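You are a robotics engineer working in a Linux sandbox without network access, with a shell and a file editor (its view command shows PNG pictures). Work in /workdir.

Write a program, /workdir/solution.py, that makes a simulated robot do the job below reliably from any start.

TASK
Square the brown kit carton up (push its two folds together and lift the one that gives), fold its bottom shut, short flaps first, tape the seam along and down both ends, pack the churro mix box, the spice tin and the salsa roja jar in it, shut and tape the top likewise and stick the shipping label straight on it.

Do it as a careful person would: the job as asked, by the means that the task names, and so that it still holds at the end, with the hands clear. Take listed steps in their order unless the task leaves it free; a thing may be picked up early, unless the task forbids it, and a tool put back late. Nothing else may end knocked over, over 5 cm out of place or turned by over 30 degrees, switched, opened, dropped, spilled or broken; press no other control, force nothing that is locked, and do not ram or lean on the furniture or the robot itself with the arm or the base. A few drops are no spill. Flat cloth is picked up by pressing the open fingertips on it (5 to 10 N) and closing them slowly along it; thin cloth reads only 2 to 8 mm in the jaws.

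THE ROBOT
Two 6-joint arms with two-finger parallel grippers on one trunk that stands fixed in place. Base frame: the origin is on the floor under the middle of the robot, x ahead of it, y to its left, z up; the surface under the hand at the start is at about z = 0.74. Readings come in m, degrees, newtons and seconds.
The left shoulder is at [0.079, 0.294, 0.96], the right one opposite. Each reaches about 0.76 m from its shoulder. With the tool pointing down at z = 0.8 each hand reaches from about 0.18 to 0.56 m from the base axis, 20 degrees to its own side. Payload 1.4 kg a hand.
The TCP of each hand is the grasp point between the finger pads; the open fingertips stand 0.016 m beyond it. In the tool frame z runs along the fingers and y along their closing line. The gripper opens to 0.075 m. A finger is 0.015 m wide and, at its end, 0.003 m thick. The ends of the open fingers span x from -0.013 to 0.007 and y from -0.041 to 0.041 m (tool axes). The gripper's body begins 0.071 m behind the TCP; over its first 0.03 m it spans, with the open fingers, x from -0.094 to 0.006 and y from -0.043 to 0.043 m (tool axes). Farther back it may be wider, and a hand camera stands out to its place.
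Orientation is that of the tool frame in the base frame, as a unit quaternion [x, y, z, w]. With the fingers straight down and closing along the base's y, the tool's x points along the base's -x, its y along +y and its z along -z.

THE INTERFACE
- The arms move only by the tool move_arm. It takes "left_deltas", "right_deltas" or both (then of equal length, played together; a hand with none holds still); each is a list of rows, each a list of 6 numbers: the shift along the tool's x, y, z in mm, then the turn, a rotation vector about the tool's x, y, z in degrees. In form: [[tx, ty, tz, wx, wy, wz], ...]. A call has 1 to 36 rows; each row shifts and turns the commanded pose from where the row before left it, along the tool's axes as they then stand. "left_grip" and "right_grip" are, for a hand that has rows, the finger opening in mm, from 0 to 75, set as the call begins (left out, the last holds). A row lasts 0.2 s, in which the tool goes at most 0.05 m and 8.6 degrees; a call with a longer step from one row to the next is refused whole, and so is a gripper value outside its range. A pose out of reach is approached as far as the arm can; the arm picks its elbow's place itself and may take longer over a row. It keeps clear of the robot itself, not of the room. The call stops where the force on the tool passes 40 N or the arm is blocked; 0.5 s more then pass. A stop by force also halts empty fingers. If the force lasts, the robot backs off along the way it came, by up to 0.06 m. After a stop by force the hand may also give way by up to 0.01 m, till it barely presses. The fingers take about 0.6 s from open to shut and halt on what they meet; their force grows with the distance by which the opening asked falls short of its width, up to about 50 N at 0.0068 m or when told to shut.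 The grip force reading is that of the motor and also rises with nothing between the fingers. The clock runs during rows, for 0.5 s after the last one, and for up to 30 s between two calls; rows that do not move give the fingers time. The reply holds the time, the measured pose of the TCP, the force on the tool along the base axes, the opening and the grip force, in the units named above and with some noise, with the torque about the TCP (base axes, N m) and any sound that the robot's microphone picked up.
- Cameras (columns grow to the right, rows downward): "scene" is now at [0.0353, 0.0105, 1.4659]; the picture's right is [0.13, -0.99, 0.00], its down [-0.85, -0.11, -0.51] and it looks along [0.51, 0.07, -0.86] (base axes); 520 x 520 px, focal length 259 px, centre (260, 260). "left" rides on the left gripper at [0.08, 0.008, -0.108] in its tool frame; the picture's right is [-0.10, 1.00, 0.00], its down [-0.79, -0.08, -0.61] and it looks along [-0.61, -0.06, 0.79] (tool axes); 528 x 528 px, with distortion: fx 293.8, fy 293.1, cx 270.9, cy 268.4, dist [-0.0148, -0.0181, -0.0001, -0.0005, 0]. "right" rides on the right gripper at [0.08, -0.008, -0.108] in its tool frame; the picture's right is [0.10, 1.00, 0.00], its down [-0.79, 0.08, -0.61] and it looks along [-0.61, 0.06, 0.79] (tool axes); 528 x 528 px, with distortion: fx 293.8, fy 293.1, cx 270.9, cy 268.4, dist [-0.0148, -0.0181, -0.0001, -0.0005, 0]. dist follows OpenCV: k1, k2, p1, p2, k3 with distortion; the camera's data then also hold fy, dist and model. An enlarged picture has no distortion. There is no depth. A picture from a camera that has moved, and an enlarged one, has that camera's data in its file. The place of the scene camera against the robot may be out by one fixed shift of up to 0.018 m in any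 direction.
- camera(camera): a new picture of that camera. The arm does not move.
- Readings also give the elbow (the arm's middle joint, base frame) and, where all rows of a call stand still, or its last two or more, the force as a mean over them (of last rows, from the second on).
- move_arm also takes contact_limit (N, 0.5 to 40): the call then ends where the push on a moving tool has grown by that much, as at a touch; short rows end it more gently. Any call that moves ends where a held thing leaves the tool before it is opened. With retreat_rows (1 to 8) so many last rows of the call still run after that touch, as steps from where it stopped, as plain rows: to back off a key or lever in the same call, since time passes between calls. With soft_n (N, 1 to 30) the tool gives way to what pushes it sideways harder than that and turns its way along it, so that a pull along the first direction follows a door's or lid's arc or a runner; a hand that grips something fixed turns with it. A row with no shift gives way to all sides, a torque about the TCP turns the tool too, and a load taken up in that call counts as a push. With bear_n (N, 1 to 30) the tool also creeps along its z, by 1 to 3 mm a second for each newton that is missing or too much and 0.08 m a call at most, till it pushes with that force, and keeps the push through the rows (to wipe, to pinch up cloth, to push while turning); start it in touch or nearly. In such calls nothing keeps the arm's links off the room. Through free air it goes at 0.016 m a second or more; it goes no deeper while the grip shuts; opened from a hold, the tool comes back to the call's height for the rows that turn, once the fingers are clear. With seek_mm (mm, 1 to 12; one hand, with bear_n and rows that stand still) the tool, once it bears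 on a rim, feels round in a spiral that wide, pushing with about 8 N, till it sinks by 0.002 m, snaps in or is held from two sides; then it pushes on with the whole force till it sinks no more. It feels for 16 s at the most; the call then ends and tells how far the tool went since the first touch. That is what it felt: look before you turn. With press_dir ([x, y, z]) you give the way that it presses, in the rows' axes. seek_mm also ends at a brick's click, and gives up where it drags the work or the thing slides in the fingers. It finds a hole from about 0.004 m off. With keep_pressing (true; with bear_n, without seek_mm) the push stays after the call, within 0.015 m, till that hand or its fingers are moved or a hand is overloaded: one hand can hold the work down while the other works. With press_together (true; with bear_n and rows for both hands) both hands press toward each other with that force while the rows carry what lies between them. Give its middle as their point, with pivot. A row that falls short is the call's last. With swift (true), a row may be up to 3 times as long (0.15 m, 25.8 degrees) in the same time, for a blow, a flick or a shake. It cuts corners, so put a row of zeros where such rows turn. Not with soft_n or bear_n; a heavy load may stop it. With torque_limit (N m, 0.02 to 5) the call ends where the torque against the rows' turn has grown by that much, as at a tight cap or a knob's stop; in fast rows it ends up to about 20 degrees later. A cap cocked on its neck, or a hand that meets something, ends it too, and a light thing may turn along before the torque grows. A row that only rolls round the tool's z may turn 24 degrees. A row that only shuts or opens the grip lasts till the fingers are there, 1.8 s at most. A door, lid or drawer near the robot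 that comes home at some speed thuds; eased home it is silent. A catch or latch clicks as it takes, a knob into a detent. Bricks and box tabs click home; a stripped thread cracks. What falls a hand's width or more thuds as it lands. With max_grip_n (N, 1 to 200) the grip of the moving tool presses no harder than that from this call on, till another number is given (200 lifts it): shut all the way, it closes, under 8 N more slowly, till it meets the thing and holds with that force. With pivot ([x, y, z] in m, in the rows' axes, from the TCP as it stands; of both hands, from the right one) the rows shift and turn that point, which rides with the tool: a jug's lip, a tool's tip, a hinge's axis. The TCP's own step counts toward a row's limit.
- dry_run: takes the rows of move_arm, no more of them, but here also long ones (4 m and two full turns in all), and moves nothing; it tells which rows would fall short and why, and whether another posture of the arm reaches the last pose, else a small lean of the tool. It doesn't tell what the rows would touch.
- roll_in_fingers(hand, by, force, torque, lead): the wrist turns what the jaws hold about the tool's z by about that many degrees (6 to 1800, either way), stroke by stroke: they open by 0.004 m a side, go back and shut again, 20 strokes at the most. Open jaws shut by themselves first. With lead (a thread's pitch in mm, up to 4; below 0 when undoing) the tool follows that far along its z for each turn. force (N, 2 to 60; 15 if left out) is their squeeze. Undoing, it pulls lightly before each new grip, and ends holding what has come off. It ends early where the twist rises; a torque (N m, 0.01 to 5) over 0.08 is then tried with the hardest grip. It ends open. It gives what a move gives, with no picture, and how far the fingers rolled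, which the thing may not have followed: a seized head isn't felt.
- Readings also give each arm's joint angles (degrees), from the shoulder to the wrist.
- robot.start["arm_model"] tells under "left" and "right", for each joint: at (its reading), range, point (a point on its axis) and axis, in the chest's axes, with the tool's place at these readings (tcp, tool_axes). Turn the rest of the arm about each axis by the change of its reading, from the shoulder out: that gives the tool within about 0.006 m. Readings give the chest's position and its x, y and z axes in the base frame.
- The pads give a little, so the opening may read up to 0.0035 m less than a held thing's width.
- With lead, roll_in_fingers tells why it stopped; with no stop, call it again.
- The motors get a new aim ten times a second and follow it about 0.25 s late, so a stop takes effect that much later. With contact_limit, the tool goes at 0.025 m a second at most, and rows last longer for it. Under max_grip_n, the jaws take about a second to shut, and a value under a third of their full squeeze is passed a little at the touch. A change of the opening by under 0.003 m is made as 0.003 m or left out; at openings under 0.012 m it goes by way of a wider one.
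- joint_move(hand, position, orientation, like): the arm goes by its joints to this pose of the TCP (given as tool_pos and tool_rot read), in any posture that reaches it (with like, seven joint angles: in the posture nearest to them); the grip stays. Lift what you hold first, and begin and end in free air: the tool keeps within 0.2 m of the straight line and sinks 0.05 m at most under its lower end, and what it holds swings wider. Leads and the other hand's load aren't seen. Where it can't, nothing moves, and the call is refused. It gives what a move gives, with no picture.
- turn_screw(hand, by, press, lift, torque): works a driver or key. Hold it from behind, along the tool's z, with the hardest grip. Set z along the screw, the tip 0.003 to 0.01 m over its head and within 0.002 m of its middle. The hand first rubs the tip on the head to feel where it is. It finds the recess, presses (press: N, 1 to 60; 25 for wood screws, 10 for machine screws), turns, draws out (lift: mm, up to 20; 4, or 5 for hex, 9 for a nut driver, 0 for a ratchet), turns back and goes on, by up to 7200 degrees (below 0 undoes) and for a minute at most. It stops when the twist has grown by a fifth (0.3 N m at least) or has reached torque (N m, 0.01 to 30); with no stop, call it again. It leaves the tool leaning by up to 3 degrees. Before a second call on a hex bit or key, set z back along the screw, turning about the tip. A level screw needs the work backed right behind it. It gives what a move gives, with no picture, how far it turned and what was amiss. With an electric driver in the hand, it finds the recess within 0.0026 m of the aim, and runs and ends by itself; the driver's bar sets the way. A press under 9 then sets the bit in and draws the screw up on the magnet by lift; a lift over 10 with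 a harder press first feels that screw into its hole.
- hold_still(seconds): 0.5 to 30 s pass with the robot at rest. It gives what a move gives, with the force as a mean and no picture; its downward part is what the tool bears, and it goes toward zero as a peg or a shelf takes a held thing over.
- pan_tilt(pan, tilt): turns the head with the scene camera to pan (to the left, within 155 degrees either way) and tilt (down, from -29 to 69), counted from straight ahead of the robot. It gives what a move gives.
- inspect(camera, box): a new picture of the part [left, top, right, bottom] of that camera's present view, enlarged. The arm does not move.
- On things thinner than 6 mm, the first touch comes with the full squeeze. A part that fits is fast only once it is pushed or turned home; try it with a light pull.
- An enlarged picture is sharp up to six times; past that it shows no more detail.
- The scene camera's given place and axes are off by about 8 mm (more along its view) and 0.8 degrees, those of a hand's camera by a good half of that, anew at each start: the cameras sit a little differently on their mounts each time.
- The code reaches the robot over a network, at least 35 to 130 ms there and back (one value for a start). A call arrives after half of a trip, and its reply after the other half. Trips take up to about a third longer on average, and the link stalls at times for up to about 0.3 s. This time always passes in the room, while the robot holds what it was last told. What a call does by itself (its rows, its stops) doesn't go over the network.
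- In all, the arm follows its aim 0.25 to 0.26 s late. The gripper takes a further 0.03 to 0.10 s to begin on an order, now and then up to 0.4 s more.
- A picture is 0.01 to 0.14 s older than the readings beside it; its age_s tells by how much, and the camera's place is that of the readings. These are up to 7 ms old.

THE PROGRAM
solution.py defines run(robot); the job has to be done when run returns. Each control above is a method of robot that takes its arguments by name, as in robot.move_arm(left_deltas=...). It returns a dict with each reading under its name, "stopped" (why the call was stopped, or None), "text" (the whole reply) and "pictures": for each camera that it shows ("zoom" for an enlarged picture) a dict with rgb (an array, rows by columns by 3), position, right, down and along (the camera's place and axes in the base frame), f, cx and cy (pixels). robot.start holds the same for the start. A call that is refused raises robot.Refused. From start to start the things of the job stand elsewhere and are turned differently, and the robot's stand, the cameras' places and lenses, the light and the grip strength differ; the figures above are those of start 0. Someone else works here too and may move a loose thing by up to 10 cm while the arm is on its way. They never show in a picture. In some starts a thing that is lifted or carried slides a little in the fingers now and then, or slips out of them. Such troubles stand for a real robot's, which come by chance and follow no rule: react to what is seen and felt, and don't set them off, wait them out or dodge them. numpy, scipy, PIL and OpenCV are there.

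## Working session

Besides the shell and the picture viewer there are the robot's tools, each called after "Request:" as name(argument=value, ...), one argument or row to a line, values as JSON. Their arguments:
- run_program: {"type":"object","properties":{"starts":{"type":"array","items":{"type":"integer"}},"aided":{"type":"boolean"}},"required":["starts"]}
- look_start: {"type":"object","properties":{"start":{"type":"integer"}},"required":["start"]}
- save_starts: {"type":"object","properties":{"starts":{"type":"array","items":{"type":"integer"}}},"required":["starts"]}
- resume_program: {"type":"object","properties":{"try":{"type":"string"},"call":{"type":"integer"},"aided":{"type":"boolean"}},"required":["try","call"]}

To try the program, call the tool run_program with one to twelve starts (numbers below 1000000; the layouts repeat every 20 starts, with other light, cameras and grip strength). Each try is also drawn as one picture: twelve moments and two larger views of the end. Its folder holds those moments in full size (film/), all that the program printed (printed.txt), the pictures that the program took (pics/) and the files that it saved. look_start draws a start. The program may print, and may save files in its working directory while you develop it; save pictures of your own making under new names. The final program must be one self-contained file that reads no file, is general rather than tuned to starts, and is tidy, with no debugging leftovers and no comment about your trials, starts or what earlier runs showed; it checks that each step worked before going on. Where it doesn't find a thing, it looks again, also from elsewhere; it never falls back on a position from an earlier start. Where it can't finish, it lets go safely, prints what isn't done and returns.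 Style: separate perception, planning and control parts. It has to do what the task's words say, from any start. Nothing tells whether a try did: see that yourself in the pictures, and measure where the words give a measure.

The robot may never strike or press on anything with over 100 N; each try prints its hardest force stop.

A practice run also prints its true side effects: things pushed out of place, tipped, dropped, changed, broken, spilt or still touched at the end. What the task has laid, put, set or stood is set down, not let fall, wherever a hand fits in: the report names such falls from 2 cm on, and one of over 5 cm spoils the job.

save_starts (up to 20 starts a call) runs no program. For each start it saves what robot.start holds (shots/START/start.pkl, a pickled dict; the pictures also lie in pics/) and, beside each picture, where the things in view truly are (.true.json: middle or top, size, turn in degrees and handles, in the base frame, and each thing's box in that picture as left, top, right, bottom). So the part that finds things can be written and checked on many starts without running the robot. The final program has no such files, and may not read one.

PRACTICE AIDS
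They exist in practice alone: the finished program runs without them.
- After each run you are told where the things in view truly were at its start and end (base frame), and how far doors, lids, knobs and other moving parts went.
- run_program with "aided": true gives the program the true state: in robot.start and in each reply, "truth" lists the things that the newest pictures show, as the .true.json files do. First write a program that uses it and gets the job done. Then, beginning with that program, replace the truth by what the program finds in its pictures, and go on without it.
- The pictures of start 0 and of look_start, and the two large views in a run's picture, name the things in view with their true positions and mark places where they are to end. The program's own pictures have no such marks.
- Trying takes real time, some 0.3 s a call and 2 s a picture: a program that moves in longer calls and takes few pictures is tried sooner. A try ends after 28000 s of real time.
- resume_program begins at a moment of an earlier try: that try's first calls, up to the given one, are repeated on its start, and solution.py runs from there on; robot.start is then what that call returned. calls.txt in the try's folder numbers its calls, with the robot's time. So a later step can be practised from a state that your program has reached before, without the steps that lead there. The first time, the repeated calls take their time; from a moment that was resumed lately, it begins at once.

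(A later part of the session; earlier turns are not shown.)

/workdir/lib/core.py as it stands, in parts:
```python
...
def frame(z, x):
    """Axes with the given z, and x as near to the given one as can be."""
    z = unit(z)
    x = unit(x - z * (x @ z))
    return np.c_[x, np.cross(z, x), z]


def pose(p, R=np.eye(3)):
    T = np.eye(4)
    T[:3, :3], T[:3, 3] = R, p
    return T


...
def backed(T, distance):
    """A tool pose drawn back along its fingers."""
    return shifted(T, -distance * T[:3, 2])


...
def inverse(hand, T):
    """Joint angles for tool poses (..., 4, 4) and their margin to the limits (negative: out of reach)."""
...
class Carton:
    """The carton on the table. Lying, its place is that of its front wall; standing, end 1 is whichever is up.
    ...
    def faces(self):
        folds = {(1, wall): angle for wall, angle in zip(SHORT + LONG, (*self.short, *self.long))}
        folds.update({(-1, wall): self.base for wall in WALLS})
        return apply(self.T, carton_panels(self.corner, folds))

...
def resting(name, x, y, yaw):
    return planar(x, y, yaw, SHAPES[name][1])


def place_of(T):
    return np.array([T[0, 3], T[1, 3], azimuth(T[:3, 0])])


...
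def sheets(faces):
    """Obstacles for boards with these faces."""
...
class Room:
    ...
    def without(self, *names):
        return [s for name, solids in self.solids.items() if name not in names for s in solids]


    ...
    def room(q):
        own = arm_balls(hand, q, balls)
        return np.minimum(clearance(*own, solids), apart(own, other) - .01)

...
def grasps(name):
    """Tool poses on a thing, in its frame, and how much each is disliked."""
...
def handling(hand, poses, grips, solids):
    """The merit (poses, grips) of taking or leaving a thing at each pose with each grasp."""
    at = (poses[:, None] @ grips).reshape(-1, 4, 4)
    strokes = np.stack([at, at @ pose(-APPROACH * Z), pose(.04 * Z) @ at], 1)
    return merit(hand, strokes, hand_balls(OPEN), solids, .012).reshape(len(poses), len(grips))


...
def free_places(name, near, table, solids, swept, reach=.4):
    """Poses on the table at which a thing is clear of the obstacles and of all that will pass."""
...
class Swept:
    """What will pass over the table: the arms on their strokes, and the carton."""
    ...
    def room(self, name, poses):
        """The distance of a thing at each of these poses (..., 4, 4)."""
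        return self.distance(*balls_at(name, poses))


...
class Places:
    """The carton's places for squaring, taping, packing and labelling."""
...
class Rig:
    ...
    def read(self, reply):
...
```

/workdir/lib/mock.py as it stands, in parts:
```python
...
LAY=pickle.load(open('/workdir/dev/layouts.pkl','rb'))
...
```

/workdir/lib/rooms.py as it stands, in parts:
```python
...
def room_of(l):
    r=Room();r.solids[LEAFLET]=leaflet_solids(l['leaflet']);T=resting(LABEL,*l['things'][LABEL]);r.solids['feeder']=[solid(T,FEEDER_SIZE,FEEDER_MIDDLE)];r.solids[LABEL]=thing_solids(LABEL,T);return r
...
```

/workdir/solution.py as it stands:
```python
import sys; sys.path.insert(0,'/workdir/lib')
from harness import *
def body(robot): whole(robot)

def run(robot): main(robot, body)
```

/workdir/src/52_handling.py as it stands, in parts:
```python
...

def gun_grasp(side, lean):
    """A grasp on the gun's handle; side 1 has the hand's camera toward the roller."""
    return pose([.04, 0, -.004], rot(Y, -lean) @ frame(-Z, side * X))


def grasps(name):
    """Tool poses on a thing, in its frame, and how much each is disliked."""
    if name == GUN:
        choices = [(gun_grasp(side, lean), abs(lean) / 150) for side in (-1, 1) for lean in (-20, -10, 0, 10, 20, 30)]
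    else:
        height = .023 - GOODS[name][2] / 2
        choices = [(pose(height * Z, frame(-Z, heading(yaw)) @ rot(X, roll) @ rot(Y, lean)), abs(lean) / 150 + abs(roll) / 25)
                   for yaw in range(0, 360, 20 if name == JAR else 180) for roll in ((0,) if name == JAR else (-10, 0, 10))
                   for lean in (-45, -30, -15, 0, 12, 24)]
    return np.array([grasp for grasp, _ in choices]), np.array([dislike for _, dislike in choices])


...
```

```bash
cd /workdir && cat dry.py dev/full.py build.sh lib/harness.py; cat lib/mock.py
```

```text
import os;os.environ['OMP_NUM_THREADS']=os.environ['OPENBLAS_NUM_THREADS']='1'
import sys;sys.path.insert(0,'/workdir/lib');sys.path.insert(0,'/workdir')
import harness as H,traceback,cv2
cv2.setNumThreads(1)
from mock import *
import solution
H.DRY=True
for s in map(int,sys.argv[1:]):
    d=f'/tmp/dry/start{s}';os.system(f'rm -rf {d}');os.makedirs(d);os.chdir(d)
    m=Mock(LAY[s]);H.SPY=H.Spy(m);print('==',s)
    try: solution.body(H.SPY)
    except Exception: traceback.print_exc(limit=-3,file=sys.stdout)
    print('== time',round(m.t),'cpu',round(m.compute),'pics',m.pics,'beyond',m.worst[:6],flush=True)
def body(robot): whole(robot)
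#!/bin/sh
/workdir/mk.sh
( echo "import sys; sys.path.insert(0,'/workdir/lib')"; echo "from harness import *"; cat $1; echo; echo "def run(robot): main(robot, body)" ) > /workdir/solution.py
"""dev harness: logging, checkpoints for resume"""
import os,re,sys,time,pickle,contextlib,traceback,glob
import numpy as np, cv2
from core import *
np.set_printoptions(precision=3,suppress=True,linewidth=200)
class Spy:
    def __init__(s,robot,n=0): s.r=robot;s.start=robot.start;s.Refused=robot.Refused;s.n=n;s.truth={};s.clock=0;s.see(robot.start)
    def see(s,rep):
        s.clock=rep.get('clock',s.clock)
        t=rep.get('truth') or []
        if isinstance(t,dict): t=t.get('things',[])
        for x in t: s.truth[x['name']]=x
    def __getattr__(s,name):
        f=getattr(s.r,name)
        def call(**k):
            try: rep=f(**k)
            finally: s.n+=1
            s.see(rep)
            if rep.get('stopped'): print('  !stopped',name,rep['stopped'])
            return rep
        return call
SPY=None;DRY=False
def start_no():
    m=re.search(r'start(\d+)',os.getcwd());return int(m.group(1)) if m else -1
def say(*a): print(f'[{SPY.n} {SPY.clock:.0f}s]',*a)
def save(job,tag):
    r=job.rig.robot;job.rig.robot=None
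    pickle.dump((job,SPY.n,SPY.truth),open(f'ck_{tag}.pkl','wb'));job.rig.robot=r
def load(path):
    job,SPY.n,SPY.truth=pickle.load(open(path,'rb'));job.rig.robot=SPY
    if not hasattr(job,'packed'): job.packed={}
    if DRY:
        m=SPY.r;m.job=job;Bench.belief=lambda b:b.carton and b.carton.faces();rig=job.rig;m.T={h:rig.tool(h) for h in HANDS};m.th.update(job.poses);m.w=dict(rig.widths)
        for h,l in rig.loads.items(): m.held[h]=l and (l.name,l.T)
        rig.calibration=Calibration();rig.commanded=dict(m.T);rig.read(m.reply());rig.scene=m.start['pictures']['scene']
    elif 'left_tool_pos' in SPY.start: job.rig.read(SPY.start)
    return job
def snap(job,p,r=.2,tag=''):
    v=job.rig.view('scene',CORNERS*r*[1,1,.5]+p);cv2.imwrite(f'snap_{SPY.n:03d}{tag}.png',v.rgb[...,::-1]);return v
def tr(name,*keys):
    t=SPY.truth.get(name)
    return t and [t.get(k) for k in keys or ('centre','yaw','tilt')]
def flaps(end):
    return [SPY.truth.get(f'brown kit carton {w} {end} flap',{}).get('now') for w in WALLS]
def corner():
    for k,t in SPY.truth.items():
        if 'left wall' in k: return t['now']
        if 'back wall' in k: return 180-t['now']
def main(robot,body):
    global SPY
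    SPY=Spy(robot)
    with open('log.txt','w',buffering=1) as f, contextlib.redirect_stdout(f):
        try: body(SPY)
        except Exception: traceback.print_exc(limit=-4,file=f)
        say('end')
TRACE=None
def n0(v): return '['+' '.join('%.0f'%x if x is not None else '-' for x in v)+']'
def trace(job):
    """logs every move to trace.txt"""
    global TRACE,JOB
    JOB=job;keep_views()
    TRACE=open('trace.txt','a',buffering=1);send=Rig.send
    def logged(rig,commands,*a,**k):
        names=[f.name for f in traceback.extract_stack()[:-1] if f.name not in('send','logged','main','run','<module>')][-3:]
        try: send(rig,commands,*a,**k)
        finally:
            G=job.carton.ground[:3,:3] if job.carton else np.eye(3);t=''
            for h in commands:
                A=rig.aims[h];t+=f" {h[0].upper()} lag{n0((apply(rig.tool(h),A.at)-apply(A.T,A.at))@G*1e3)} F{n0(np.array(rig.reply[h+'_contact_force'])@G)} w{rig.widths[h]*1e3:.0f}"
            c=tr('brown kit carton');end='top' if job.carton and job.carton.stance==ON_BOTTOM else 'bottom'
            snd=' '.join(re.findall(r'[^.\n]*(?:heard|ound:|microphone)[^.\n]*',rig.reply['text']))
            if c: t+=f" | {n0(np.array(c[0])*1e3)} {c[1]:.0f} {c[2]} c{corner() or 0:.0f} {n0(flaps(end))}"
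            print(f"{SPY.n} {SPY.clock:.0f}s {'/'.join(names)}{t} {snd} {rig.reply['stopped'] or ''}",file=TRACE)
    Rig.send=logged
def hsnap(job,hand,tag='h'): cv2.imwrite(f'snap_{SPY.n+1:03d}{tag}.png',job.rig.view(hand).rgb[...,::-1])
def true_carton(job):
    t=tr('brown kit carton')
    if not t: return job.carton
    c=job.carton;yaw=c.place[2]+wrap(t[1]-c.place[2],180);p=np.array(t[0])[:2]
    n=heading(yaw+90)[:2];p=p+.077*n*np.sign((c.place[:2]-p)@n);return c.but(place=(p[0],p[1],yaw))
def true_gun(job):
    """corrects the load pose by the truth (gun not flat)"""
    rig=job.rig;g=SPY.truth['red tape gun'];T=rig.tool(RIGHT)@rig.loads[RIGHT].T;h,c=apply(inv(T),[g['handles'][0],g['centre']])
    a=unit([.094,.017,0]);b=unit(c-h);ax=np.cross(a,b);D=pose(h,turn(np.degrees(ax)));say('gun error',n0(h*1e3),n0(np.degrees(ax)));rig.loads[RIGHT].T=rig.loads[RIGHT].T@D
def look_at(hand,target,facing,solids,other,dist=(.45,.65)):
    r=np.random.default_rng(0);S=unit(r.normal(0,1,(20000,3)));S=S[(S@facing<-.25)&(S[:,2]<-.1)&(S[:,0]<.35)]
    P=np.array([placed(frame(s,unit(r.normal(0,1,3)))@frame(unit([-.7,0,.79]),X).T,EYE,target-r.uniform(*dist)*s) for s in S]);m=merit(hand,P[:,None],hand_balls(OPEN),solids,.03);P,S=P[m>.5],S[m>.5]
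    d=apart(arm_balls(hand,inverse(hand,P)[0],hand_balls(OPEN)),other);k=np.argmax(np.minimum(d,.05)*20-.5*np.abs(S@facing+.65));say('look',S[k],d[k]);return P[k]
def hzoom(job,hand,p,r):
    rig=job.rig
    if not hasattr(rig,'hv') or hand not in rig.hv: rig.hv={hand:rig.view(hand)}
    v=rig.hv[hand];v.readings=dict(rig.readings);v.T=rig.calibration.camera_pose(v);uv=v.project(np.array([p]))[0];d=np.linalg.norm(p-v.T[:3,3]);k=int(293*r/d);uv=np.clip(uv,k,527-k)
    pic=rig.robot.inspect(camera=hand,box=[int(uv[0]-k),int(uv[1]-k),int(uv[0]+k),int(uv[1]+k)])['pictures']['zoom'];cv2.imwrite(f'snap_{SPY.n:03d}h.png',pic['rgb'][...,::-1])
def watch(job):
    """logs the roller's steps"""
    for name in ('bear','glide','sight'):
        def wrapd(r,*a,f=getattr(Roller,name),name=name,**k):
            out=f(r,*a,**k);rig=r.rig;c=r.carton;G=rig.tool(RIGHT)@rig.loads[RIGHT].T;g=SPY.truth.get('red tape gun');t=''
            if g:
                tc=true_carton(job);h,m=np.array(g['handles'][0]),np.array(g['centre']);d=m-apply(G,[.094,.017,0]);t=n0(apply(inv(tc.lid),apply(G,ROLLER)+d+(d-(h-G[:3,3]))*1.4)*1e3)+' box'+n0((tc.place-c.place)*[1e3,1e3,1])
            say(name,np.round(a[-1] if name=='glide' else a,3),out,'at',n0(apply(inv(c.lid),apply(G,ROLLER)+r.error)*1e3),'true',t,'F',n0(rig.exerted(RIGHT)@c.lid[:3,:3]),'e',n0(r.error@c.lid[:3,:3]*1e3));return out
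        setattr(Roller,name,wrapd)
def ends(job):
    rig=job.rig;c=job.carton
    for h in HANDS:
        rig.travel({h:look_at(h,apply(c.lid,[-END*SIDE[h],0,-.02]),-SIDE[h]*c.lid[:3,0],job.room.without(),rig.body(OTHER[h]),(.25,.4))},{h:OPEN});hsnap(job,h,h[0]);job.rest(h)
    snap(job,c.lid[:3,3])

def keep_views():
    """saves each view with its pose and the truth, for offline vision work"""
    view=Rig.view
    def logged(rig,*a,**k):
        v=view(rig,*a,**k)
        if not DRY: pickle.dump((dict(camera=v.camera,T=v.T,K=v.K,dist=v.dist,mount=v.mount,readings=v.readings,clear=v.clear.astype(bool),png=cv2.imencode('.png',v.rgb)[1]),SPY.truth,
            [f.name for f in traceback.extract_stack()[:-1]][-4:],JOB and (JOB.carton,JOB.poses)),open(f'view_{SPY.n:03d}.pkl','wb'))
        return v
    Rig.view=logged
JOB=None
def get_view(path):
    d,truth,names,state=pickle.load(open(path,'rb'));K=d['K']
    v=View(d['camera'],dict(rgb=cv2.imdecode(d['png'],1),f=K[0,0],fy=K[1,1],cx=K[0,2],cy=K[1,2],dist=d['dist']),d['T'])
    v.clear=d['clear'].astype(np.float32);v.mount=d['mount'];v.readings=d['readings'];v.truth=truth;v.names=names;v.state=state;return v

TN={BOX:BOX,TIN:TIN,JAR:JAR,GUN:'red tape gun',LABEL:'shipping label'}
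def true_place(job):
    """true place of the carton in the program's convention, and its tilt"""
    t=tr('brown kit carton')
    if not t: return None
    if t[0][2]<.76: return np.array([*t[0][:2],t[1]])
    if job.carton.stance==LYING: return np.array([*t[0][:2],job.carton.place[2]+wrap(t[1]-job.carton.place[2],180)])
    return true_carton(job).place
def spy_on(job):
    """logs failures, sightings and picks"""
    def wrap_(cls,name,after):
        f=getattr(cls,name)
        def g(s,*a,**k):
            out=f(s,*a,**k);after(s,out,*a);return out
        setattr(cls,name,g)
    def sighted(b,out,*a):
        c,fit=out;t=true_place(b);who=[f.name for f in traceback.extract_stack()[:-2] if f.name not in('g','attempt','see_carton','main','body','run','<module>','h')][-2:]
        say(' see','/'.join(who),'%.2f'%fit,c.stance[:9],n0(c.place*[1e3,1e3,1]),'c%.0f'%c.corner,n0([*c.short,*c.long]),'err',t is not None and n0((c.place-t)*[1e3,1e3,1]),'c%.0f'%(corner() or 0),n0(flaps('top' if c.stance==ON_BOTTOM else 'bottom')))
        if 'expect_carton' in who and not DRY:
            for h in HANDS: b.rig.view(h)
    def confirmed(b,out,name,*a):
        t=SPY.truth.get(TN[name]);p=place_of(b.poses[name]) if name in b.poses else np.zeros(3)
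        say(' confirm',name[:5],out,n0(p*[1e3,1e3,1]),t and n0([*((p[:2]-(t['handles'][0] if name==GUN else t['centre'])[:2])*1e3),wrap(p[2]-t['yaw'],180)*(name!=JAR)]))
    wrap_(Bench,'sight_carton',sighted);wrap_(Bench,'confirm',confirmed);wrap_(Bench,'find',lambda b,o,n,*a:confirmed(b,'found',n))
    init=Failure.__init__
    def failed(e,*a):
        init(e,*a);who=[f.name for f in traceback.extract_stack()[:-1] if f.name not in('g','attempt','main','body','run','<module>','send','logged')][-4:]
        if who[-1]!='find_route': say('FAIL','/'.join(who),str(a[0])[:110])
    Failure.__init__=failed
def whole(robot,resume=None,first=0,last=99):
    Bench.belief=lambda b:b.carton and b.carton.faces()
    b=load(resume) if resume else Job(robot)
    trace(b);watch(b);spy_on(b)
    if DRY: robot.r.job=b
    try:
        for k,step in list(enumerate(b.steps()))[first:last]:
            b.attempt(*step[1:]);say('DONE',k,step[0]);save(b,str(k))
            if k in(3,8,9) and not DRY: snap(b,b.carton.lid[:3,3],.16)
    except Failure: traceback.print_exc(limit=-3,file=sys.stdout)
    if last==99:
        b.let_go()
        if GUN in b.homes: b.return_gun()
        b.let_go()
        if b.carton.stance==ON_BOTTOM and not DRY: ends(b)
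    return b
"""kinematic stand-in for dry runs; the carton is drawn where the program believes it to be"""
from core import *
import pickle,time,copy
LAY=pickle.load(open('/workdir/dev/layouts.pkl','rb'))
COLS={BOX:(30,120,110),TIN:(235,115,35),JAR:(150,35,25),LABEL:(245,240,232)}
class Mock:
    class Refused(Exception): pass
    def __init__(s,lay):
        s.l=lay;st=lay['start'];s.t=0;s.cpu=time.process_time();s.job=None;s.pics=0;s.frames=[];s.worst=[]
        s.T={h:pose(st[h+'_tool_pos'],Rotation.from_quat(st[h+'_tool_rot']).as_matrix()) for h in HANDS};s.w={h:OPEN for h in HANDS}
        s.th={n:resting(n,*p) for n,p in lay['things'].items()};s.held={h:None for h in HANDS}
        s.cam=pose([.035,.01,1.466],frame(heading(-15)*cos(57)-Z*sin(57),heading(-105)));s.compute=0
        s.start=dict(s.reply(),pictures={'scene':s.shot(s.cam,259)});s.start['head pan, tilt']=[0,0]
    def tick(s):
        d=time.process_time()-s.cpu;s.t+=d+.1;s.compute+=d
    def reply(s):
        r=dict(stopped=None,clock=s.t,text='heard: rip')
        for h in HANDS:
            q=inverse(h,s.T[h])[0];q=np.clip(q,*LIMITS.T)
            if s.job and hasattr(s.job,'rig') and s.job.rig.aims[h].force.any(): q=inverse(h,s.job.rig.aims[h].T)[0]-s.job.rig.calibration.offsets[h]
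            elif hasattr(s,'held') and s.held[h]: q=inverse(h,s.real(h))[0]
            T=forward(h,q)
            r[h+'_tool_pos']=T[:3,3];r[h+'_tool_rot']=Rotation.from_matrix(T[:3,:3]).as_quat();r[h+'_joint angles']=np.insert(q,2,0);r[h+'_gripper_width']=s.w[h];r[h+'_contact_force']=[0,0,0];r[h+'_moment']=[0,0,0];r[h+'_grasp_force']=0
        s.cpu=time.process_time();return r
    def real(s,h):
        q=np.clip(inverse(h,s.T[h])[0],*LIMITS.T)
        if s.held[h]: q=q-give(h,q,apply(s.held[h][1],ROLL*(s.held[h][0]==GUN)),WEIGHTS[s.held[h][0]]*Z)
        return forward(h,q)
    def move_arm(s,**k):
        s.tick();n=0;f=3 if k.get('swift') else 1
        for h in HANDS:
            rows=k.get(h+'_deltas')
            if h+'_grip' in k:
                assert rows and 0<=k[h+'_grip']<=75;w=k[h+'_grip']/1000
                if s.held[h] and w>s.w[h]:
                    nme=s.held[h][0];s.th[nme]=resting(nme,*place_of(s.T[h]@s.held[h][1]));s.held[h]=None
                if not s.held[h]:
                    s.w[h]=w
                    for nme,T in s.th.items():
                        if w<.001 and np.linalg.norm(T[:3,3]-s.T[h][:3,3])<(.07 if nme==LABEL else .05 if nme==GUN else .03): s.held[h]=(nme,inv(s.T[h])@T);s.w[h]=0 if nme==LABEL else gripped_width(nme)
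            if rows is None: continue
            assert 1<=len(rows)<=36 and n in (0,len(rows));n=len(rows)
            for r in np.array(rows):
                if np.linalg.norm(r[:3])>50*f or np.linalg.norm(r[3:])>8.6*f: raise s.Refused(f'row too long {r}')
                s.T[h]=s.T[h]@pose(r[:3]/1000,turn(r[3:]))
                m=inverse(h,s.T[h])[1]
                if m<-.5: s.worst.append((round(s.t),h,round(float(m))))
            if s.held[h]: s.th[s.held[h][0]]=s.real(h)@s.held[h][1]
        s.t+=.5+.2*n;return s.reply()
    def hold_still(s,seconds): s.tick();assert .5<=seconds<=30;s.t+=seconds;return s.reply()
    def pan_tilt(s,**k): s.tick();s.t+=1;return s.reply()
    def camera(s,camera):
        s.tick();T=s.cam if camera=='scene' else s.T[camera]@pose(EYE,frame([-.61,0,.79],Y))
        r=dict(pictures={camera:s.shot(T,259 if camera=='scene' else 293)});s.cpu=time.process_time();return r
    def inspect(s,camera,box):
        s.tick();assert camera=='scene';l,t,r,b=box;assert 0<=l<r<=520 and 0<=t<b<=520,box
        d=s.cam[:3,:3]@[((l+r)/2-260)/259,((t+b)/2-260)/259,1];f=259*520/max(r-l,b-t)*np.linalg.norm(d)**1.5
        r=dict(pictures={'zoom':s.shot(pose(s.cam[:3,3],frame(d,s.cam[:3,0])),f)});s.cpu=time.process_time();return r
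    def shot(s,T,f):
        s.pics+=1;im=np.full((520,520,3),90,np.uint8);items=[]
        def pr(P): p=(np.asarray(P,float)-T[:3,3])@T[:3,:3];return p[...,:2]/np.maximum(p[...,2:],.02)*f+259.5,p[...,2]
        def face(F,col,bias=0):
            uv,z=pr(F)
            if z.min()>.02:
                n=unit(np.cross(F[1]-F[0],F[3]-F[0]));k=.62+.38*abs(n@unit([.25,.15,1]))
                items.append((np.linalg.norm(F.mean(0)-T[:3,3])+bias,uv,tuple(float(c*k) for c in col)))
        fr,a,b=s.l['table']
        for x in np.arange(0,.7,.1):
            for y in np.linspace(b,a,13)[:-1]:
                w=(a-b)/12;face(np.array([(fr+x,y,TABLE),(fr+x+.102,y,TABLE),(fr+x+.102,y+w+.002,TABLE),(fr+x,y+w+.002,TABLE)]),(135,95,63),9)
        P=planar(*s.l['leaflet'],TABLE)@pose([0,0,0],rot(X,-25));face(apply(P,[(-.2,0,0),(.2,0,0),(.2,0,.3),(-.2,0,.3)]),(255,250,240),5)
        F=s.job.belief() if s.job and hasattr(s.job,'belief') and s.job.belief() is not None else flat_carton_faces(s.l['carton'])
        for c in F: face(c,(185,148,98))
        for c in apply(resting(LABEL,*s.l['things'][LABEL]),block(FEEDER_SIZE,FEEDER_MIDDLE)): face(c,(55,58,66),.05)
        for n,P in s.th.items():
            for k,c in enumerate(apply(P,SHAPES[n][0])): face(c,COLS.get(n) or ((190,55,45) if k<6 else (175,100,35)),-.05*(n==LABEL))
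        for h in HANDS:
            m,r=arm_balls(h,inverse(h,s.T[h])[0],hand_balls(s.w[h]));uv,z=pr(m)
            for c,d,q in zip(uv,z,r):
                if d>q+.01: items.append((d,(c,q*f/d),(35,35,35)))
        for d,g,col in sorted(items,key=lambda i:-i[0]):
            if isinstance(g,tuple): cv2.circle(im,tuple(int(v) for v in np.clip(g[0],-9e3,9e3)),int(g[1]),col,-1,cv2.LINE_AA)
            else: cv2.fillConvexPoly(im,(g*16).astype(np.int32),col,cv2.LINE_AA,4)
        s.frames.append(im)
        return dict(rgb=im,position=T[:3,3],right=T[:3,0],down=T[:3,1],along=T[:3,2],f=f,cx=260,cy=260)
```

```bash
cd /workdir && python - <<'E'
p='src/52_handling.py';s=open(p).read()
s=s.replace('''def gun_grasp(side, lean):
    """A grasp on the gun's handle; side 1 has the hand's camera toward the roller."""
    return pose([.04, 0, -.004], rot(Y, -lean) @ frame(-Z, side * X))''','''def gun_grasp(side, lean, roll=0):
    """A grasp on the gun's handle; side 1 has the hand's camera toward the roller."""
    return pose([.04, 0, -.004], rot(X, roll) @ rot(Y, -lean) @ frame(-Z, side * X))''')
s=s.replace('''        choices = [(gun_grasp(side, lean), abs(lean) / 150) for side in (-1, 1) for lean in (-20, -10, 0, 10, 20, 30)]''','''        choices = [(gun_grasp(side, lean, roll), abs(lean) / 150 + abs(roll) / 25)
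                   for side in (-1, 1) for lean in range(-20, 61, 10) for roll in (0, -8, 8, -16, 16)]''')
open(p,'w').write(s)
E
./build.sh dev/full.py; (time timeout 560 python dry.py 5 | grep -vE 'bear|glide|sight \[' > /tmp/d5.txt) 2>&1 | grep real & (timeout 560 python dry.py 0 | grep -vE 'bear|glide|sight \[' > /tmp/d0.txt); wait; cat /tmp/d5.txt /tmp/d0.txt | cut -c1-170
```

```text
real	0m21.499s
== 5
[21 17s]  confirm churr True [545 12 -88] None
[21 17s]  confirm spice True [462 17 -84] None
[21 17s]  confirm salsa True [492 110 -78] None
[21 17s]  confirm tape  True [553 -712 -1] None
[21 17s]  confirm label True [701 4 -64] None
[21 17s] DONE 0 finding the things
[24 36s]  confirm salsa True [494 112 -93] None
[33 47s]  confirm salsa True [558 247 2] None
[35 51s]  confirm spice True [463 17 -84] None
[44 61s]  confirm spice True [648 230 -30] None
[46 64s]  confirm churr True [547 11 -87] None
[55 74s]  confirm churr True [444 228 -30] None
[55 74s] FAIL square_up/stage_gun/carry/plan_transfer no way to carry the tape gun
[59 78s]  see whole/recover 0.62 lying [510 -210 -65] c2 [0 0 0 0] err False c0 [- - - -]
[59 78s] FAIL square_up/stage_gun/carry/plan_transfer no way to carry the tape gun
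[61 80s]  see whole/recover 0.64 lying [505 -208 -65] c2 [0 0 0 0] err False c0 [- - - -]
[61 80s] FAIL square_up/stage_gun/carry/plan_transfer no way to carry the tape gun
[63 81s]  see whole/recover 0.64 lying [501 -205 -65] c2 [0 0 0 0] err False c0 [- - - -]
[63 81s] FAIL square_up/stage_gun/carry/plan_transfer no way to carry the tape gun
Traceback (most recent call last):
  File "/workdir/lib/core.py", line 2209, in stage_gun
    self.carry(GUN, choose, [RIGHT])
    ~~~~~~~~~~^^^^^^^^^^^^^^^^^^^^^^
  File "/workdir/lib/core.py", line 2047, in carry
    hand, grasp, goal = plan_transfer(name, self.poses[name], *choose(), self.room.without(name), hands)
                        ~~~~~~~~~~~~~^^^^^^^^^^^^^^^^^^^^^^^^^^^^^^^^^^^^^^^^^^^^^^^^^^^^^^^^^^^^^^^^^^^
  File "/workdir/lib/core.py", line 1115, in plan_transfer
    raise Failure(f"no way to carry the {name}")
core.Failure: no way to carry the tape gun
== time 83 cpu 20 pics 24 beyond []
== 0
[21 20s]  confirm churr True [430 206 -157] None
[21 20s]  confirm spice True [297 125 -155] None
[21 20s]  confirm salsa True [493 385 -92] None
[21 20s]  confirm tape  True [339 -417 0] None
[21 20s]  confirm label True [577 174 -97] None
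[21 20s] DONE 0 finding the things
[24 39s]  confirm churr True [432 206 -157] None
[33 49s]  confirm churr True [415 470 -150] None
[35 57s]  confirm spice True [298 126 -155] None
[44 67s]  confirm spice True [280 491 -180] None
[44 67s] FAIL square_up/stage_gun/carry/plan_transfer no way to carry the tape gun
[47 69s]  see whole/recover 0.72 lying [365 -78 -73] c2 [0 0 0 0] err False c0 [- - - -]
[47 69s] FAIL square_up/stage_gun/carry/plan_transfer no way to carry the tape gun
[49 71s]  see whole/recover 0.72 lying [363 -76 -73] c2 [0 0 0 0] err False c0 [- - - -]
[49 71s] FAIL square_up/stage_gun/carry/plan_transfer no way to carry the tape gun
[51 72s]  see whole/recover 0.72 lying [360 -75 -73] c2 [0 0 0 0] err False c0 [- - - -]
[51 72s] FAIL square_up/stage_gun/carry/plan_transfer no way to carry the tape gun
Traceback (most recent call last):
  File "/workdir/lib/core.py", line 2209, in stage_gun
    self.carry(GUN, choose, [RIGHT])
    ~~~~~~~~~~^^^^^^^^^^^^^^^^^^^^^^
  File "/workdir/lib/core.py", line 2047, in carry
    hand, grasp, goal = plan_transfer(name, self.poses[name], *choose(), self.room.without(name), hands)
                        ~~~~~~~~~~~~~^^^^^^^^^^^^^^^^^^^^^^^^^^^^^^^^^^^^^^^^^^^^^^^^^^^^^^^^^^^^^^^^^^^
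  File "/workdir/lib/core.py", line 1115, in plan_transfer
    raise Failure(f"no way to carry the {name}")
core.Failure: no way to carry the tape gun
== time 74 cpu 25 pics 22 beyond []
```

```bash
cd /workdir && cat lib/rooms.py; cat dev/p4.py | head -40; cat src/75_roller.py
```

```text
import sys;sys.path.insert(0,'/workdir/lib')
from mock import *
np.set_printoptions(precision=2,suppress=True,linewidth=200)
def room_of(l):
    r=Room();r.solids[LEAFLET]=leaflet_solids(l['leaflet']);T=resting(LABEL,*l['things'][LABEL]);r.solids['feeder']=[solid(T,FEEDER_SIZE,FEEDER_MIDDLE)];r.solids[LABEL]=thing_solids(LABEL,T);return r
if __name__=='__main__':
  for s in (5,8,11,2,0):
    l=LAY[s];c=Carton(l['carton'],corner=FLAT);r=room_of(l)
    for h,sts in ((LEFT,[(10,0),(10,20),(20,30),(30,30)]),(RIGHT,[(0,0),(0,-30),(16,-10)])):
      for st in sts:
        P=squaring_strokes(c,dict.fromkeys(HANDS,st))[h];q,m=inverse(h,P);cl=clearance(*arm_balls(h,q,hand_balls(0)),r.without())
        print(s,h,st,m.round(),(cl*1e3).round(),q[m.argmin()].round())
import sys;sys.path.insert(0,'/workdir/lib')
from rooms import *
for s in range(12):
    l=LAY[s];S=room_of(l).without();T=resting(GUN,*l['things'][GUN])
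    st=[(x,side,lean,roll) for x in (.04,.02) for side in (-1,1) for lean in range(-20,70,10) for roll in (0,-8,8,-16,16)]
    G=np.array([pose([x,0,-.004],rot(X,roll)@gun_grasp(side,lean)[:3,:3]) for x,side,lean,roll in st])
    m=handling(RIGHT,T[None],G,S)[0];d=np.abs(np.array(st)-[.04,0,0,0])@[20,0,1/150,1/25];o=np.argsort(d-np.where(m>0,m,-9))[:3]
    print(s,l['things'][GUN],[(st[k],round(float(m[k]),2)) for k in o])


# ======================================================================================
# Control: the tape gun's roller
# ======================================================================================

LAYING = 6.5  # the force with which tape is rolled on


class Roller:
    """Guides the roller along the tape's way. Sight and touch tell by how much it is off its reckoned place."""

    def __init__(self, rig, carton):
        self.rig, self.carton = rig, carton
        self.error, self.doubt = np.zeros(3), .012 ** 2 * np.eye(3)
        self.drag = 0.

    def learn(self, direction, value, noise):
        gain = self.doubt @ direction / (direction @ self.doubt @ direction + noise ** 2)
        self.error = self.error + gain * (value - self.error @ direction)
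        self.doubt = self.doubt - np.outer(gain, direction @ self.doubt)

    def sight(self):
        """Measures the gun with the scene camera; false if its hub is hidden."""
        gun = self.rig.tool(RIGHT) @ self.rig.loads[RIGHT].T
        view = self.rig.view("scene", apply(gun, HUB) + .06 * CORNERS, bare=[RIGHT])
        values, directions, fit = find_hub(view, gun)
        if fit > SURE:
            for direction, value in zip(directions, values):
                self.learn(direction, value, .002)
        return fit > SURE

    def aim(self, along, elevation, off=0., force=0., drag=0.):
        gun, push = on_seam(self.carton, along, elevation, off)
        held = self.rig.loads[RIGHT].T
        way = np.cross(push, gun[:3, 2])
        return Aim(shifted(gun, -self.error) @ inv(held), force * push + drag * way, apply(held, ROLLER))

    def glide(self, *steps, speed=.12):
        """Takes the roller through places (along, elevation, off) without pressing."""
        self.rig.stroke({RIGHT: [self.aim(*step) for step in steps]}, speed=speed)

    def bear(self, along, elevation, force=LAYING, rolling=True):
        """Rolls to the place under the force, or comes down on it; true if tape was heard to run."""
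        rig = self.rig
        rig.stroke({RIGHT: [self.aim(along, elevation, 0, force, rolling * self.drag)]}, speed=.1)
        gun, push = on_seam(self.carton, along, elevation)
        exerted = rig.exerted(RIGHT)
        self.doubt = self.doubt + .003 ** 2 * np.outer(push, push)
        if exerted @ push > 1.5:
            self.learn(push, (self.error + rig.lag(RIGHT)) @ push, .001)
        self.drag = np.clip(exerted @ np.cross(push, gun[:3, 2]), -1.5, 2.5)
        return rig.heard("rip")

    def stick(self, start, end, elevation):
        """Presses tape on a wall and rolls it on; true if it took."""
        ran = self.bear(start, elevation, rolling=False)
        if not ran:
            ran = self.bear(start, elevation, LAYING + 1.5, rolling=False)
        return self.bear(end, elevation) or ran
```

```bash
cd /workdir && cat > dev/p5.py <<'E'
import sys;sys.path.insert(0,'/workdir/lib')
from rooms import *
for s in map(int,sys.argv[1:]):
    l=LAY[s];r=room_of(l);S=r.without();T=resting(GUN,*l['things'][GUN]);flat=Carton(l['carton'],corner=FLAT)
    P=Places(flat,l['table'],S);sw=P.early+P.late
    S2=S+sheets(flat.faces())+sheets(Carton(P.taping,ON_FLAPS).faces())
    g=free_places(GUN,T[:2,3],l['table'],S2[1:],sw,.3);h=handling(RIGHT,g,TAPING_GRASP[None],S2)[:,0]
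    G,d=grasps(GUN);pk=handling(RIGHT,T[None],G,S+sheets(flat.faces()))[0];us=[k for k in np.argsort(d-pk)[:8] if pk[k]>0]
    g2=g[h>.5];m=handling(RIGHT,g2,G[us],S) if len(g2) else np.zeros(1);mall=np.minimum(handling(RIGHT,g2,G,S),pk) if len(g2) else np.zeros(1)
    print(s,'table',np.array(l['table']),'gun',np.array(l['things'][GUN]),'sq',P.squaring,'free',len(g),'h>0',(h>0).sum(),'h>.5',(h>.5).sum(),'picks',(pk>0).sum(),'top8 %.2f all %.2f'%(m.max(),mall.max()),'now %.2f'%handling(RIGHT,T[None],TAPING_GRASP[None],S2)[0,0],'room %.3f'%sw.room(GUN,T))
    if len(g2): print('   ',np.array([place_of(x) for x in g2]).min(0),np.array([place_of(x) for x in g2]).max(0))
E
python dev/p5.py 0 1 2 3 4 5 > /tmp/a.txt & python dev/p5.py 6 7 8 9 10 11 > /tmp/b.txt; wait; cat /tmp/a.txt /tmp/b.txt
```

```text
0 table [ 0.22  0.53 -0.7 ] gun [ 0.34 -0.42  0.  ] sq [  0.37  -0.08 -90.  ] free 84 h>0 1 h>.5 1 picks 41 top8 -2.76 all -2.50 now -3.52 room -0.028
    [  0.46  -0.63 165.  ] [  0.46  -0.63 165.  ]
1 table [ 0.25  0.43 -0.83] gun [ 0.49 -0.62 16.  ] sq [   0.43   -0.11 -100.  ] free 321 h>0 3 h>.5 1 picks 20 top8 1.00 all 1.00 now -2.38 room 0.005
    [ 0.33 -0.73 15.  ] [ 0.33 -0.73 15.  ]
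2 table [ 0.33  0.38 -0.87] gun [ 0.44 -0.62 10.  ] sq [   0.43   -0.11 -100.  ] free 338 h>0 0 h>.5 0 picks 27 top8 0.00 all 0.00 now -1.25 room -0.001
3 table [ 0.21  0.35 -0.85] gun [  0.37  -0.6  -14.  ] sq [  0.37  -0.08 -90.  ] free 410 h>0 11 h>.5 6 picks 33 top8 1.00 all 1.00 now -2.94 room -0.010
    [ 0.29 -0.73 15.  ] [  0.45  -0.61 165.  ]
4 table [ 0.23  0.51 -0.68] gun [ 0.37 -0.53 24.  ] sq [  0.34  -0.08 -90.  ] free 140 h>0 3 h>.5 1 picks 55 top8 -2.91 all -0.05 now -0.47 room -0.028
    [  0.46  -0.61 165.  ] [  0.46  -0.61 165.  ]
5 table [ 0.37  0.29 -0.95] gun [ 0.56 -0.72 -1.15] sq [   0.49   -0.08 -100.  ] free 472 h>0 0 h>.5 0 picks 4 top8 0.00 all 0.00 now -12.07 room 0.134
6 table [ 0.36  0.36 -0.87] gun [ 0.52 -0.7  34.  ] sq [   0.46   -0.11 -100.  ] free 261 h>0 0 h>.5 0 picks 4 top8 0.00 all 0.00 now -8.06 room 0.025
7 table [ 0.29  0.45 -0.78] gun [ 0.41 -0.5  20.  ] sq [  0.4   -0.05 -90.  ] free 298 h>0 4 h>.5 0 picks 38 top8 0.00 all 0.00 now -1.35 room -0.028
8 table [ 0.27  0.27 -0.98] gun [ 0.38 -0.63  0.  ] sq [   0.4    -0.14 -100.  ] free 521 h>0 0 h>.5 0 picks 32 top8 0.00 all 0.00 now -1.58 room -0.017
9 table [ 0.27  0.37 -0.87] gun [ 0.39 -0.68 22.  ] sq [   0.43   -0.11 -100.  ] free 437 h>0 0 h>.5 0 picks 40 top8 0.00 all 0.00 now 0.50 room -0.021
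10 table [ 0.2   0.46 -0.77] gun [  0.36  -0.47 -13.  ] sq [  0.34  -0.08 -90.  ] free 341 h>0 16 h>.5 9 picks 40 top8 1.00 all 1.00 now -3.99 room -0.017
    [   0.28   -0.7  -135.  ] [  0.56  -0.34 165.  ]
11 table [ 0.31  0.29 -0.94] gun [ 0.46 -0.59  3.  ] sq [   0.46   -0.11 -100.  ] free 608 h>0 0 h>.5 0 picks 26 top8 0.00 all 0.00 now -2.18 room -0.017
```

```bash
cd /workdir && cat > dev/p6.py <<'E'
import sys;sys.path.insert(0,'/workdir/lib')
from rooms import *
l=LAY[2];r=room_of(l);S=r.without();T=resting(GUN,*l['things'][GUN]);flat=Carton(l['carton'],corner=FLAT)
for x,y in ((.38,-.5),(.38,-.6),(.44,-.6),(.4,-.7)):
  for yaw in (0,15,30,45,60,90):
    at=resting(GUN,x,y,yaw)@TAPING_GRASP;P=np.array([at,backed(at,.07)]);q,m=inverse(RIGHT,P)
    print(x,y,yaw,m.round(),q[0].round(),q[1].round())
P=Places(flat,l['table'],S);sw=P.early+P.late
S2=S+sheets(flat.faces())+sheets(Carton(P.taping,ON_FLAPS).faces())
g=free_places(GUN,T[:2,3],l['table'],S2[1:],sw,.3);p=np.array([place_of(x) for x in g])
for yaw in sorted(set(p[:,2].round())): k=p[:,2].round()==yaw;print(yaw,k.sum(),p[k].min(0)[:2],p[k].max(0)[:2])
E
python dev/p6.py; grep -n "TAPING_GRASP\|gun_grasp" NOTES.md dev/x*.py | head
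```

```text
0.38 -0.5 0 [-30. -30.] [-32.  39. 104.  39.  91. 148.] [-32.  31.  99.  52.  91. 148.]
0.38 -0.5 15 [-15. -15.] [-32.  39. 104.  38.  91. 133.] [-32.  31.  99.  52.  91. 133.]
0.38 -0.5 30 [-0. -1.] [-32.  39. 105.  38.  92. 118.] [-31.  31.  99.  51.  92. 119.]
0.38 -0.5 45 [15. 14.] [-32.  38. 105.  37.  92. 103.] [-31.  30. 100.  50.  92. 104.]
0.38 -0.5 60 [30. 29.] [-32.  38. 105.  37.  92.  88.] [-31.  30. 100.  50.  92.  89.]
0.38 -0.5 90 [53. 40.] [-32.  38. 106.  35.  92.  58.] [-31.  29. 101.  48.  92.  59.]
0.38 -0.6 0 [-19. -19.] [-43.  50.  83.  48.  91. 137.] [-43.  44.  77.  61.  91. 137.]
0.38 -0.6 15 [-4. -4.] [-43.  50.  84.  48.  92. 122.] [-43.  43.  78.  60.  92. 122.]
0.38 -0.6 30 [11. 11.] [-43.  49.  84.  47.  92. 107.] [-43.  43.  78.  59.  92. 107.]
0.38 -0.6 45 [26. 26.] [-43.  49.  84.  46.  92.  92.] [-43.  43.  79.  58.  92.  92.]
0.38 -0.6 60 [41. 30.] [-43.  49.  85.  46.  92.  77.] [-43.  42.  80.  58.  92.  77.]
0.38 -0.6 90 [44. 32.] [-43.  49.  86.  44.  91.  47.] [-43.  42.  81.  56.  91.  47.]
0.44 -0.6 0 [-24. -24.] [-38.  60.  63.  58.  91. 142.] [-38.  56.  55.  71.  91. 142.]
0.44 -0.6 15 [-9. -9.] [-38.  60.  63.  58.  92. 127.] [-38.  56.  55.  70.  92. 127.]
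0.44 -0.6 30 [6. 6.] [-38.  60.  64.  57.  92. 112.] [-38.  55.  56.  69.  92. 112.]
0.44 -0.6 45 [21. 20.] [-38.  60.  64.  56.  92.  97.] [-38.  55.  57.  68.  92.  97.]
0.44 -0.6 60 [32. 21.] [-38.  59.  65.  56.  92.  82.] [-38.  54.  58.  67.  92.  82.]
0.44 -0.6 90 [34. 23.] [-38.  59.  66.  54.  92.  52.] [-38.  53.  60.  65.  92.  52.]
0.4 -0.7 0 [-13. -18.] [-49.  76.  32.  74.  92. 131.] [-49.  77.  14.  90.  92. 131.]
0.4 -0.7 15 [  2. -17.] [-49.  75.  33.  73.  92. 116.] [-49.  77.  14.  90.  92. 116.]
0.4 -0.7 30 [  9. -15.] [-49.  75.  34.  71.  92. 101.] [-49.  77.  14.  90.  92. 101.]
0.4 -0.7 45 [ 10. -14.] [-49.  74.  36.  70.  92.  86.] [-49.  77.  14.  89.  92.  86.]
0.4 -0.7 60 [11. -9.] [-49.  73.  37.  69.  92.  71.] [-49.  75.  17.  87.  92.  71.]
0.4 -0.7 90 [13.  0.] [-50.  72.  39.  67.  91.  40.] [-49.  71.  26.  82.  91.  41.]
-165.0 6 [ 0.6 -0.7] [ 0.65 -0.62]
-150.0 9 [ 0.6 -0.7] [ 0.65 -0.54]
-135.0 12 [ 0.57 -0.66] [ 0.65 -0.5 ]
-120.0 14 [ 0.53 -0.62] [ 0.65 -0.46]
-105.0 13 [ 0.53 -0.62] [ 0.65 -0.5 ]
-90.0 9 [ 0.53 -0.58] [ 0.65 -0.5 ]
-75.0 9 [ 0.37 -0.58] [ 0.65 -0.54]
-60.0 12 [ 0.41 -0.62] [ 0.65 -0.5 ]
-45.0 15 [ 0.41 -0.62] [ 0.65 -0.5 ]
-30.0 19 [ 0.41 -0.66] [ 0.65 -0.5 ]
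-15.0 31 [ 0.41 -0.74] [ 0.65 -0.5 ]
0.0 34 [ 0.41 -0.78] [ 0.65 -0.54]
15.0 40 [ 0.41 -0.82] [ 0.65 -0.58]
30.0 28 [ 0.41 -0.78] [ 0.65 -0.62]
45.0 23 [ 0.41 -0.78] [ 0.65 -0.62]
60.0 14 [ 0.49 -0.78] [ 0.65 -0.66]
75.0 12 [ 0.53 -0.78] [ 0.65 -0.66]
90.0 8 [ 0.57 -0.78] [ 0.65 -0.66]
105.0 6 [ 0.57 -0.78] [ 0.65 -0.7 ]
120.0 4 [ 0.6  -0.78] [ 0.65 -0.7 ]
135.0 2 [ 0.53 -0.78] [ 0.65 -0.78]
150.0 4 [ 0.57 -0.78] [ 0.65 -0.74]
165.0 8 [ 0.57 -0.78] [ 0.65 -0.7 ]
180.0 6 [ 0.6  -0.74] [ 0.65 -0.66]
dev/x1.py:80:    rig=b.rig;c=b.carton;G=gun_grasp(1,10)
dev/x2.py:4:    c,styles=plan_squaring(c0,b.table,b.fixtures());lying=Carton(c.place);best=(-9,);G=gun_grasp(1,0);W=END+.064
dev/x2.py:36:    G=gun_grasp(1,0);W=END+.064
dev/x3.py:29:    say('take',b.take(RIGHT,GUN,gun_grasp(1,0)));fit=b.see_carton();say('seen',fit,b.carton.place,tr('brown kit carton'),flaps('bottom'));snap(b,c.lid[:3,3]);save(b,'gun')
dev/x5.py:28:    say('take',b.take(RIGHT,GUN,gun_grasp(1,0)));fit=b.see_carton();say('seen',fit,b.carton.place,true_carton(b).place);b.note_carton(true_carton(b));hsnap(b,RIGHT);true_gun(b)
dev/x5b.py:7:    say('take',b.take(RIGHT,GUN,gun_grasp(1,0)));fit=b.see_carton();say('seen',fit,b.carton.place,true_carton(b).place);b.note_carton(true_carton(b));hsnap(b,RIGHT);true_gun(b)
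dev/x6.py:3:    b.see_carton();say('take',b.take(RIGHT,GUN,TAPING_GRASP));save(b,'gun')
dev/x7.py:16:    say('take',b.take(RIGHT,GUN,TAPING_GRASP));b.tape();b.put(RIGHT,home);b.rest(RIGHT);rep(b,'taped')
dev/x8.py:15:    say('take',b.take(RIGHT,GUN,TAPING_GRASP));b.tape();b.put(RIGHT,home);b.rest(RIGHT);rep(b,'taped')
```

```bash
cd /workdir && cat > dev/p5.py <<'E'
import sys;sys.path.insert(0,'/workdir/lib')
from rooms import *
for s in map(int,sys.argv[1:]):
    l=LAY[s];r=room_of(l);S=r.without();T=resting(GUN,*l['things'][GUN]);flat=Carton(l['carton'],corner=FLAT)
    P=Places(flat,l['table'],S);tp=Carton(P.taping,ON_FLAPS)
    S2=S+sheets(tp.faces())
    g=free_places(GUN,T[:2,3],l['table'],S2[1:],Swept(cartons=[tp]),.35);h=handling(RIGHT,g,TAPING_GRASP[None],S2)[:,0]
    G,d=grasps(GUN);pk=handling(RIGHT,T[None],G,S+sheets(flat.faces()))[0];us=[k for k in np.argsort(d-pk)[:8] if pk[k]>0]
    g2=g[h>.4];m=np.minimum(handling(RIGHT,g2,G[us],S),pk[us]).max(1);e=P.early.room(GUN,g2);la=P.late.room(GUN,g2)
    print(s,'gun',np.array(l['things'][GUN]),'free',len(g),'handy',len(g2),'direct',(m>.2).sum(),'early',(e>.005).sum(),'late',(la>.005).sum(),'both+direct',((e>.005)&(la>.005)&(m>.2)).sum(),'late+direct',((la>.005)&(m>.2)).sum(),'room %.3f %.3f'%(P.early.room(GUN,T),P.late.room(GUN,T)))
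E
python dev/p5.py 0 1 2 3 4 5 > /tmp/a.txt & python dev/p5.py 6 7 8 9 10 11 > /tmp/b.txt; wait; cat /tmp/a.txt /tmp/b.txt
```

```text
0 gun [ 0.34 -0.42  0.  ] free 830 handy 216 direct 123 early 6 late 51 both+direct 0 late+direct 18 room -0.028 -0.028
1 gun [ 0.49 -0.62 16.  ] free 1075 handy 222 direct 107 early 2 late 64 both+direct 1 late+direct 31 room 0.005 0.104
2 gun [ 0.44 -0.62 10.  ] free 1046 handy 88 direct 72 early 0 late 26 both+direct 0 late+direct 24 room -0.001 0.121
3 gun [  0.37  -0.6  -14.  ] free 1242 handy 312 direct 179 early 15 late 26 both+direct 10 late+direct 12 room -0.010 0.003
4 gun [ 0.37 -0.53 24.  ] free 788 handy 191 direct 113 early 8 late 37 both+direct 2 late+direct 11 room -0.017 -0.028
5 gun [ 0.56 -0.72 -1.15] free 1034 handy 35 direct 13 early 0 late 0 both+direct 0 late+direct 0 room 0.134 0.142
6 gun [ 0.52 -0.7  34.  ] free 904 handy 53 direct 20 early 0 late 0 both+direct 0 late+direct 0 room 0.042 0.025
7 gun [ 0.41 -0.5  20.  ] free 1040 handy 151 direct 112 early 3 late 27 both+direct 1 late+direct 24 room -0.023 -0.028
8 gun [ 0.38 -0.63  0.  ] free 1516 handy 183 direct 127 early 0 late 44 both+direct 0 late+direct 33 room -0.017 0.089
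9 gun [ 0.39 -0.68 22.  ] free 1432 handy 176 direct 127 early 0 late 48 both+direct 0 late+direct 33 room -0.021 0.094
10 gun [  0.36  -0.47 -13.  ] free 1353 handy 331 direct 192 early 22 late 111 both+direct 12 late+direct 63 room -0.017 -0.010
11 gun [ 0.46 -0.59  3.  ] free 1626 handy 109 direct 81 early 0 late 22 both+direct 0 late+direct 20 room -0.017 0.096
```

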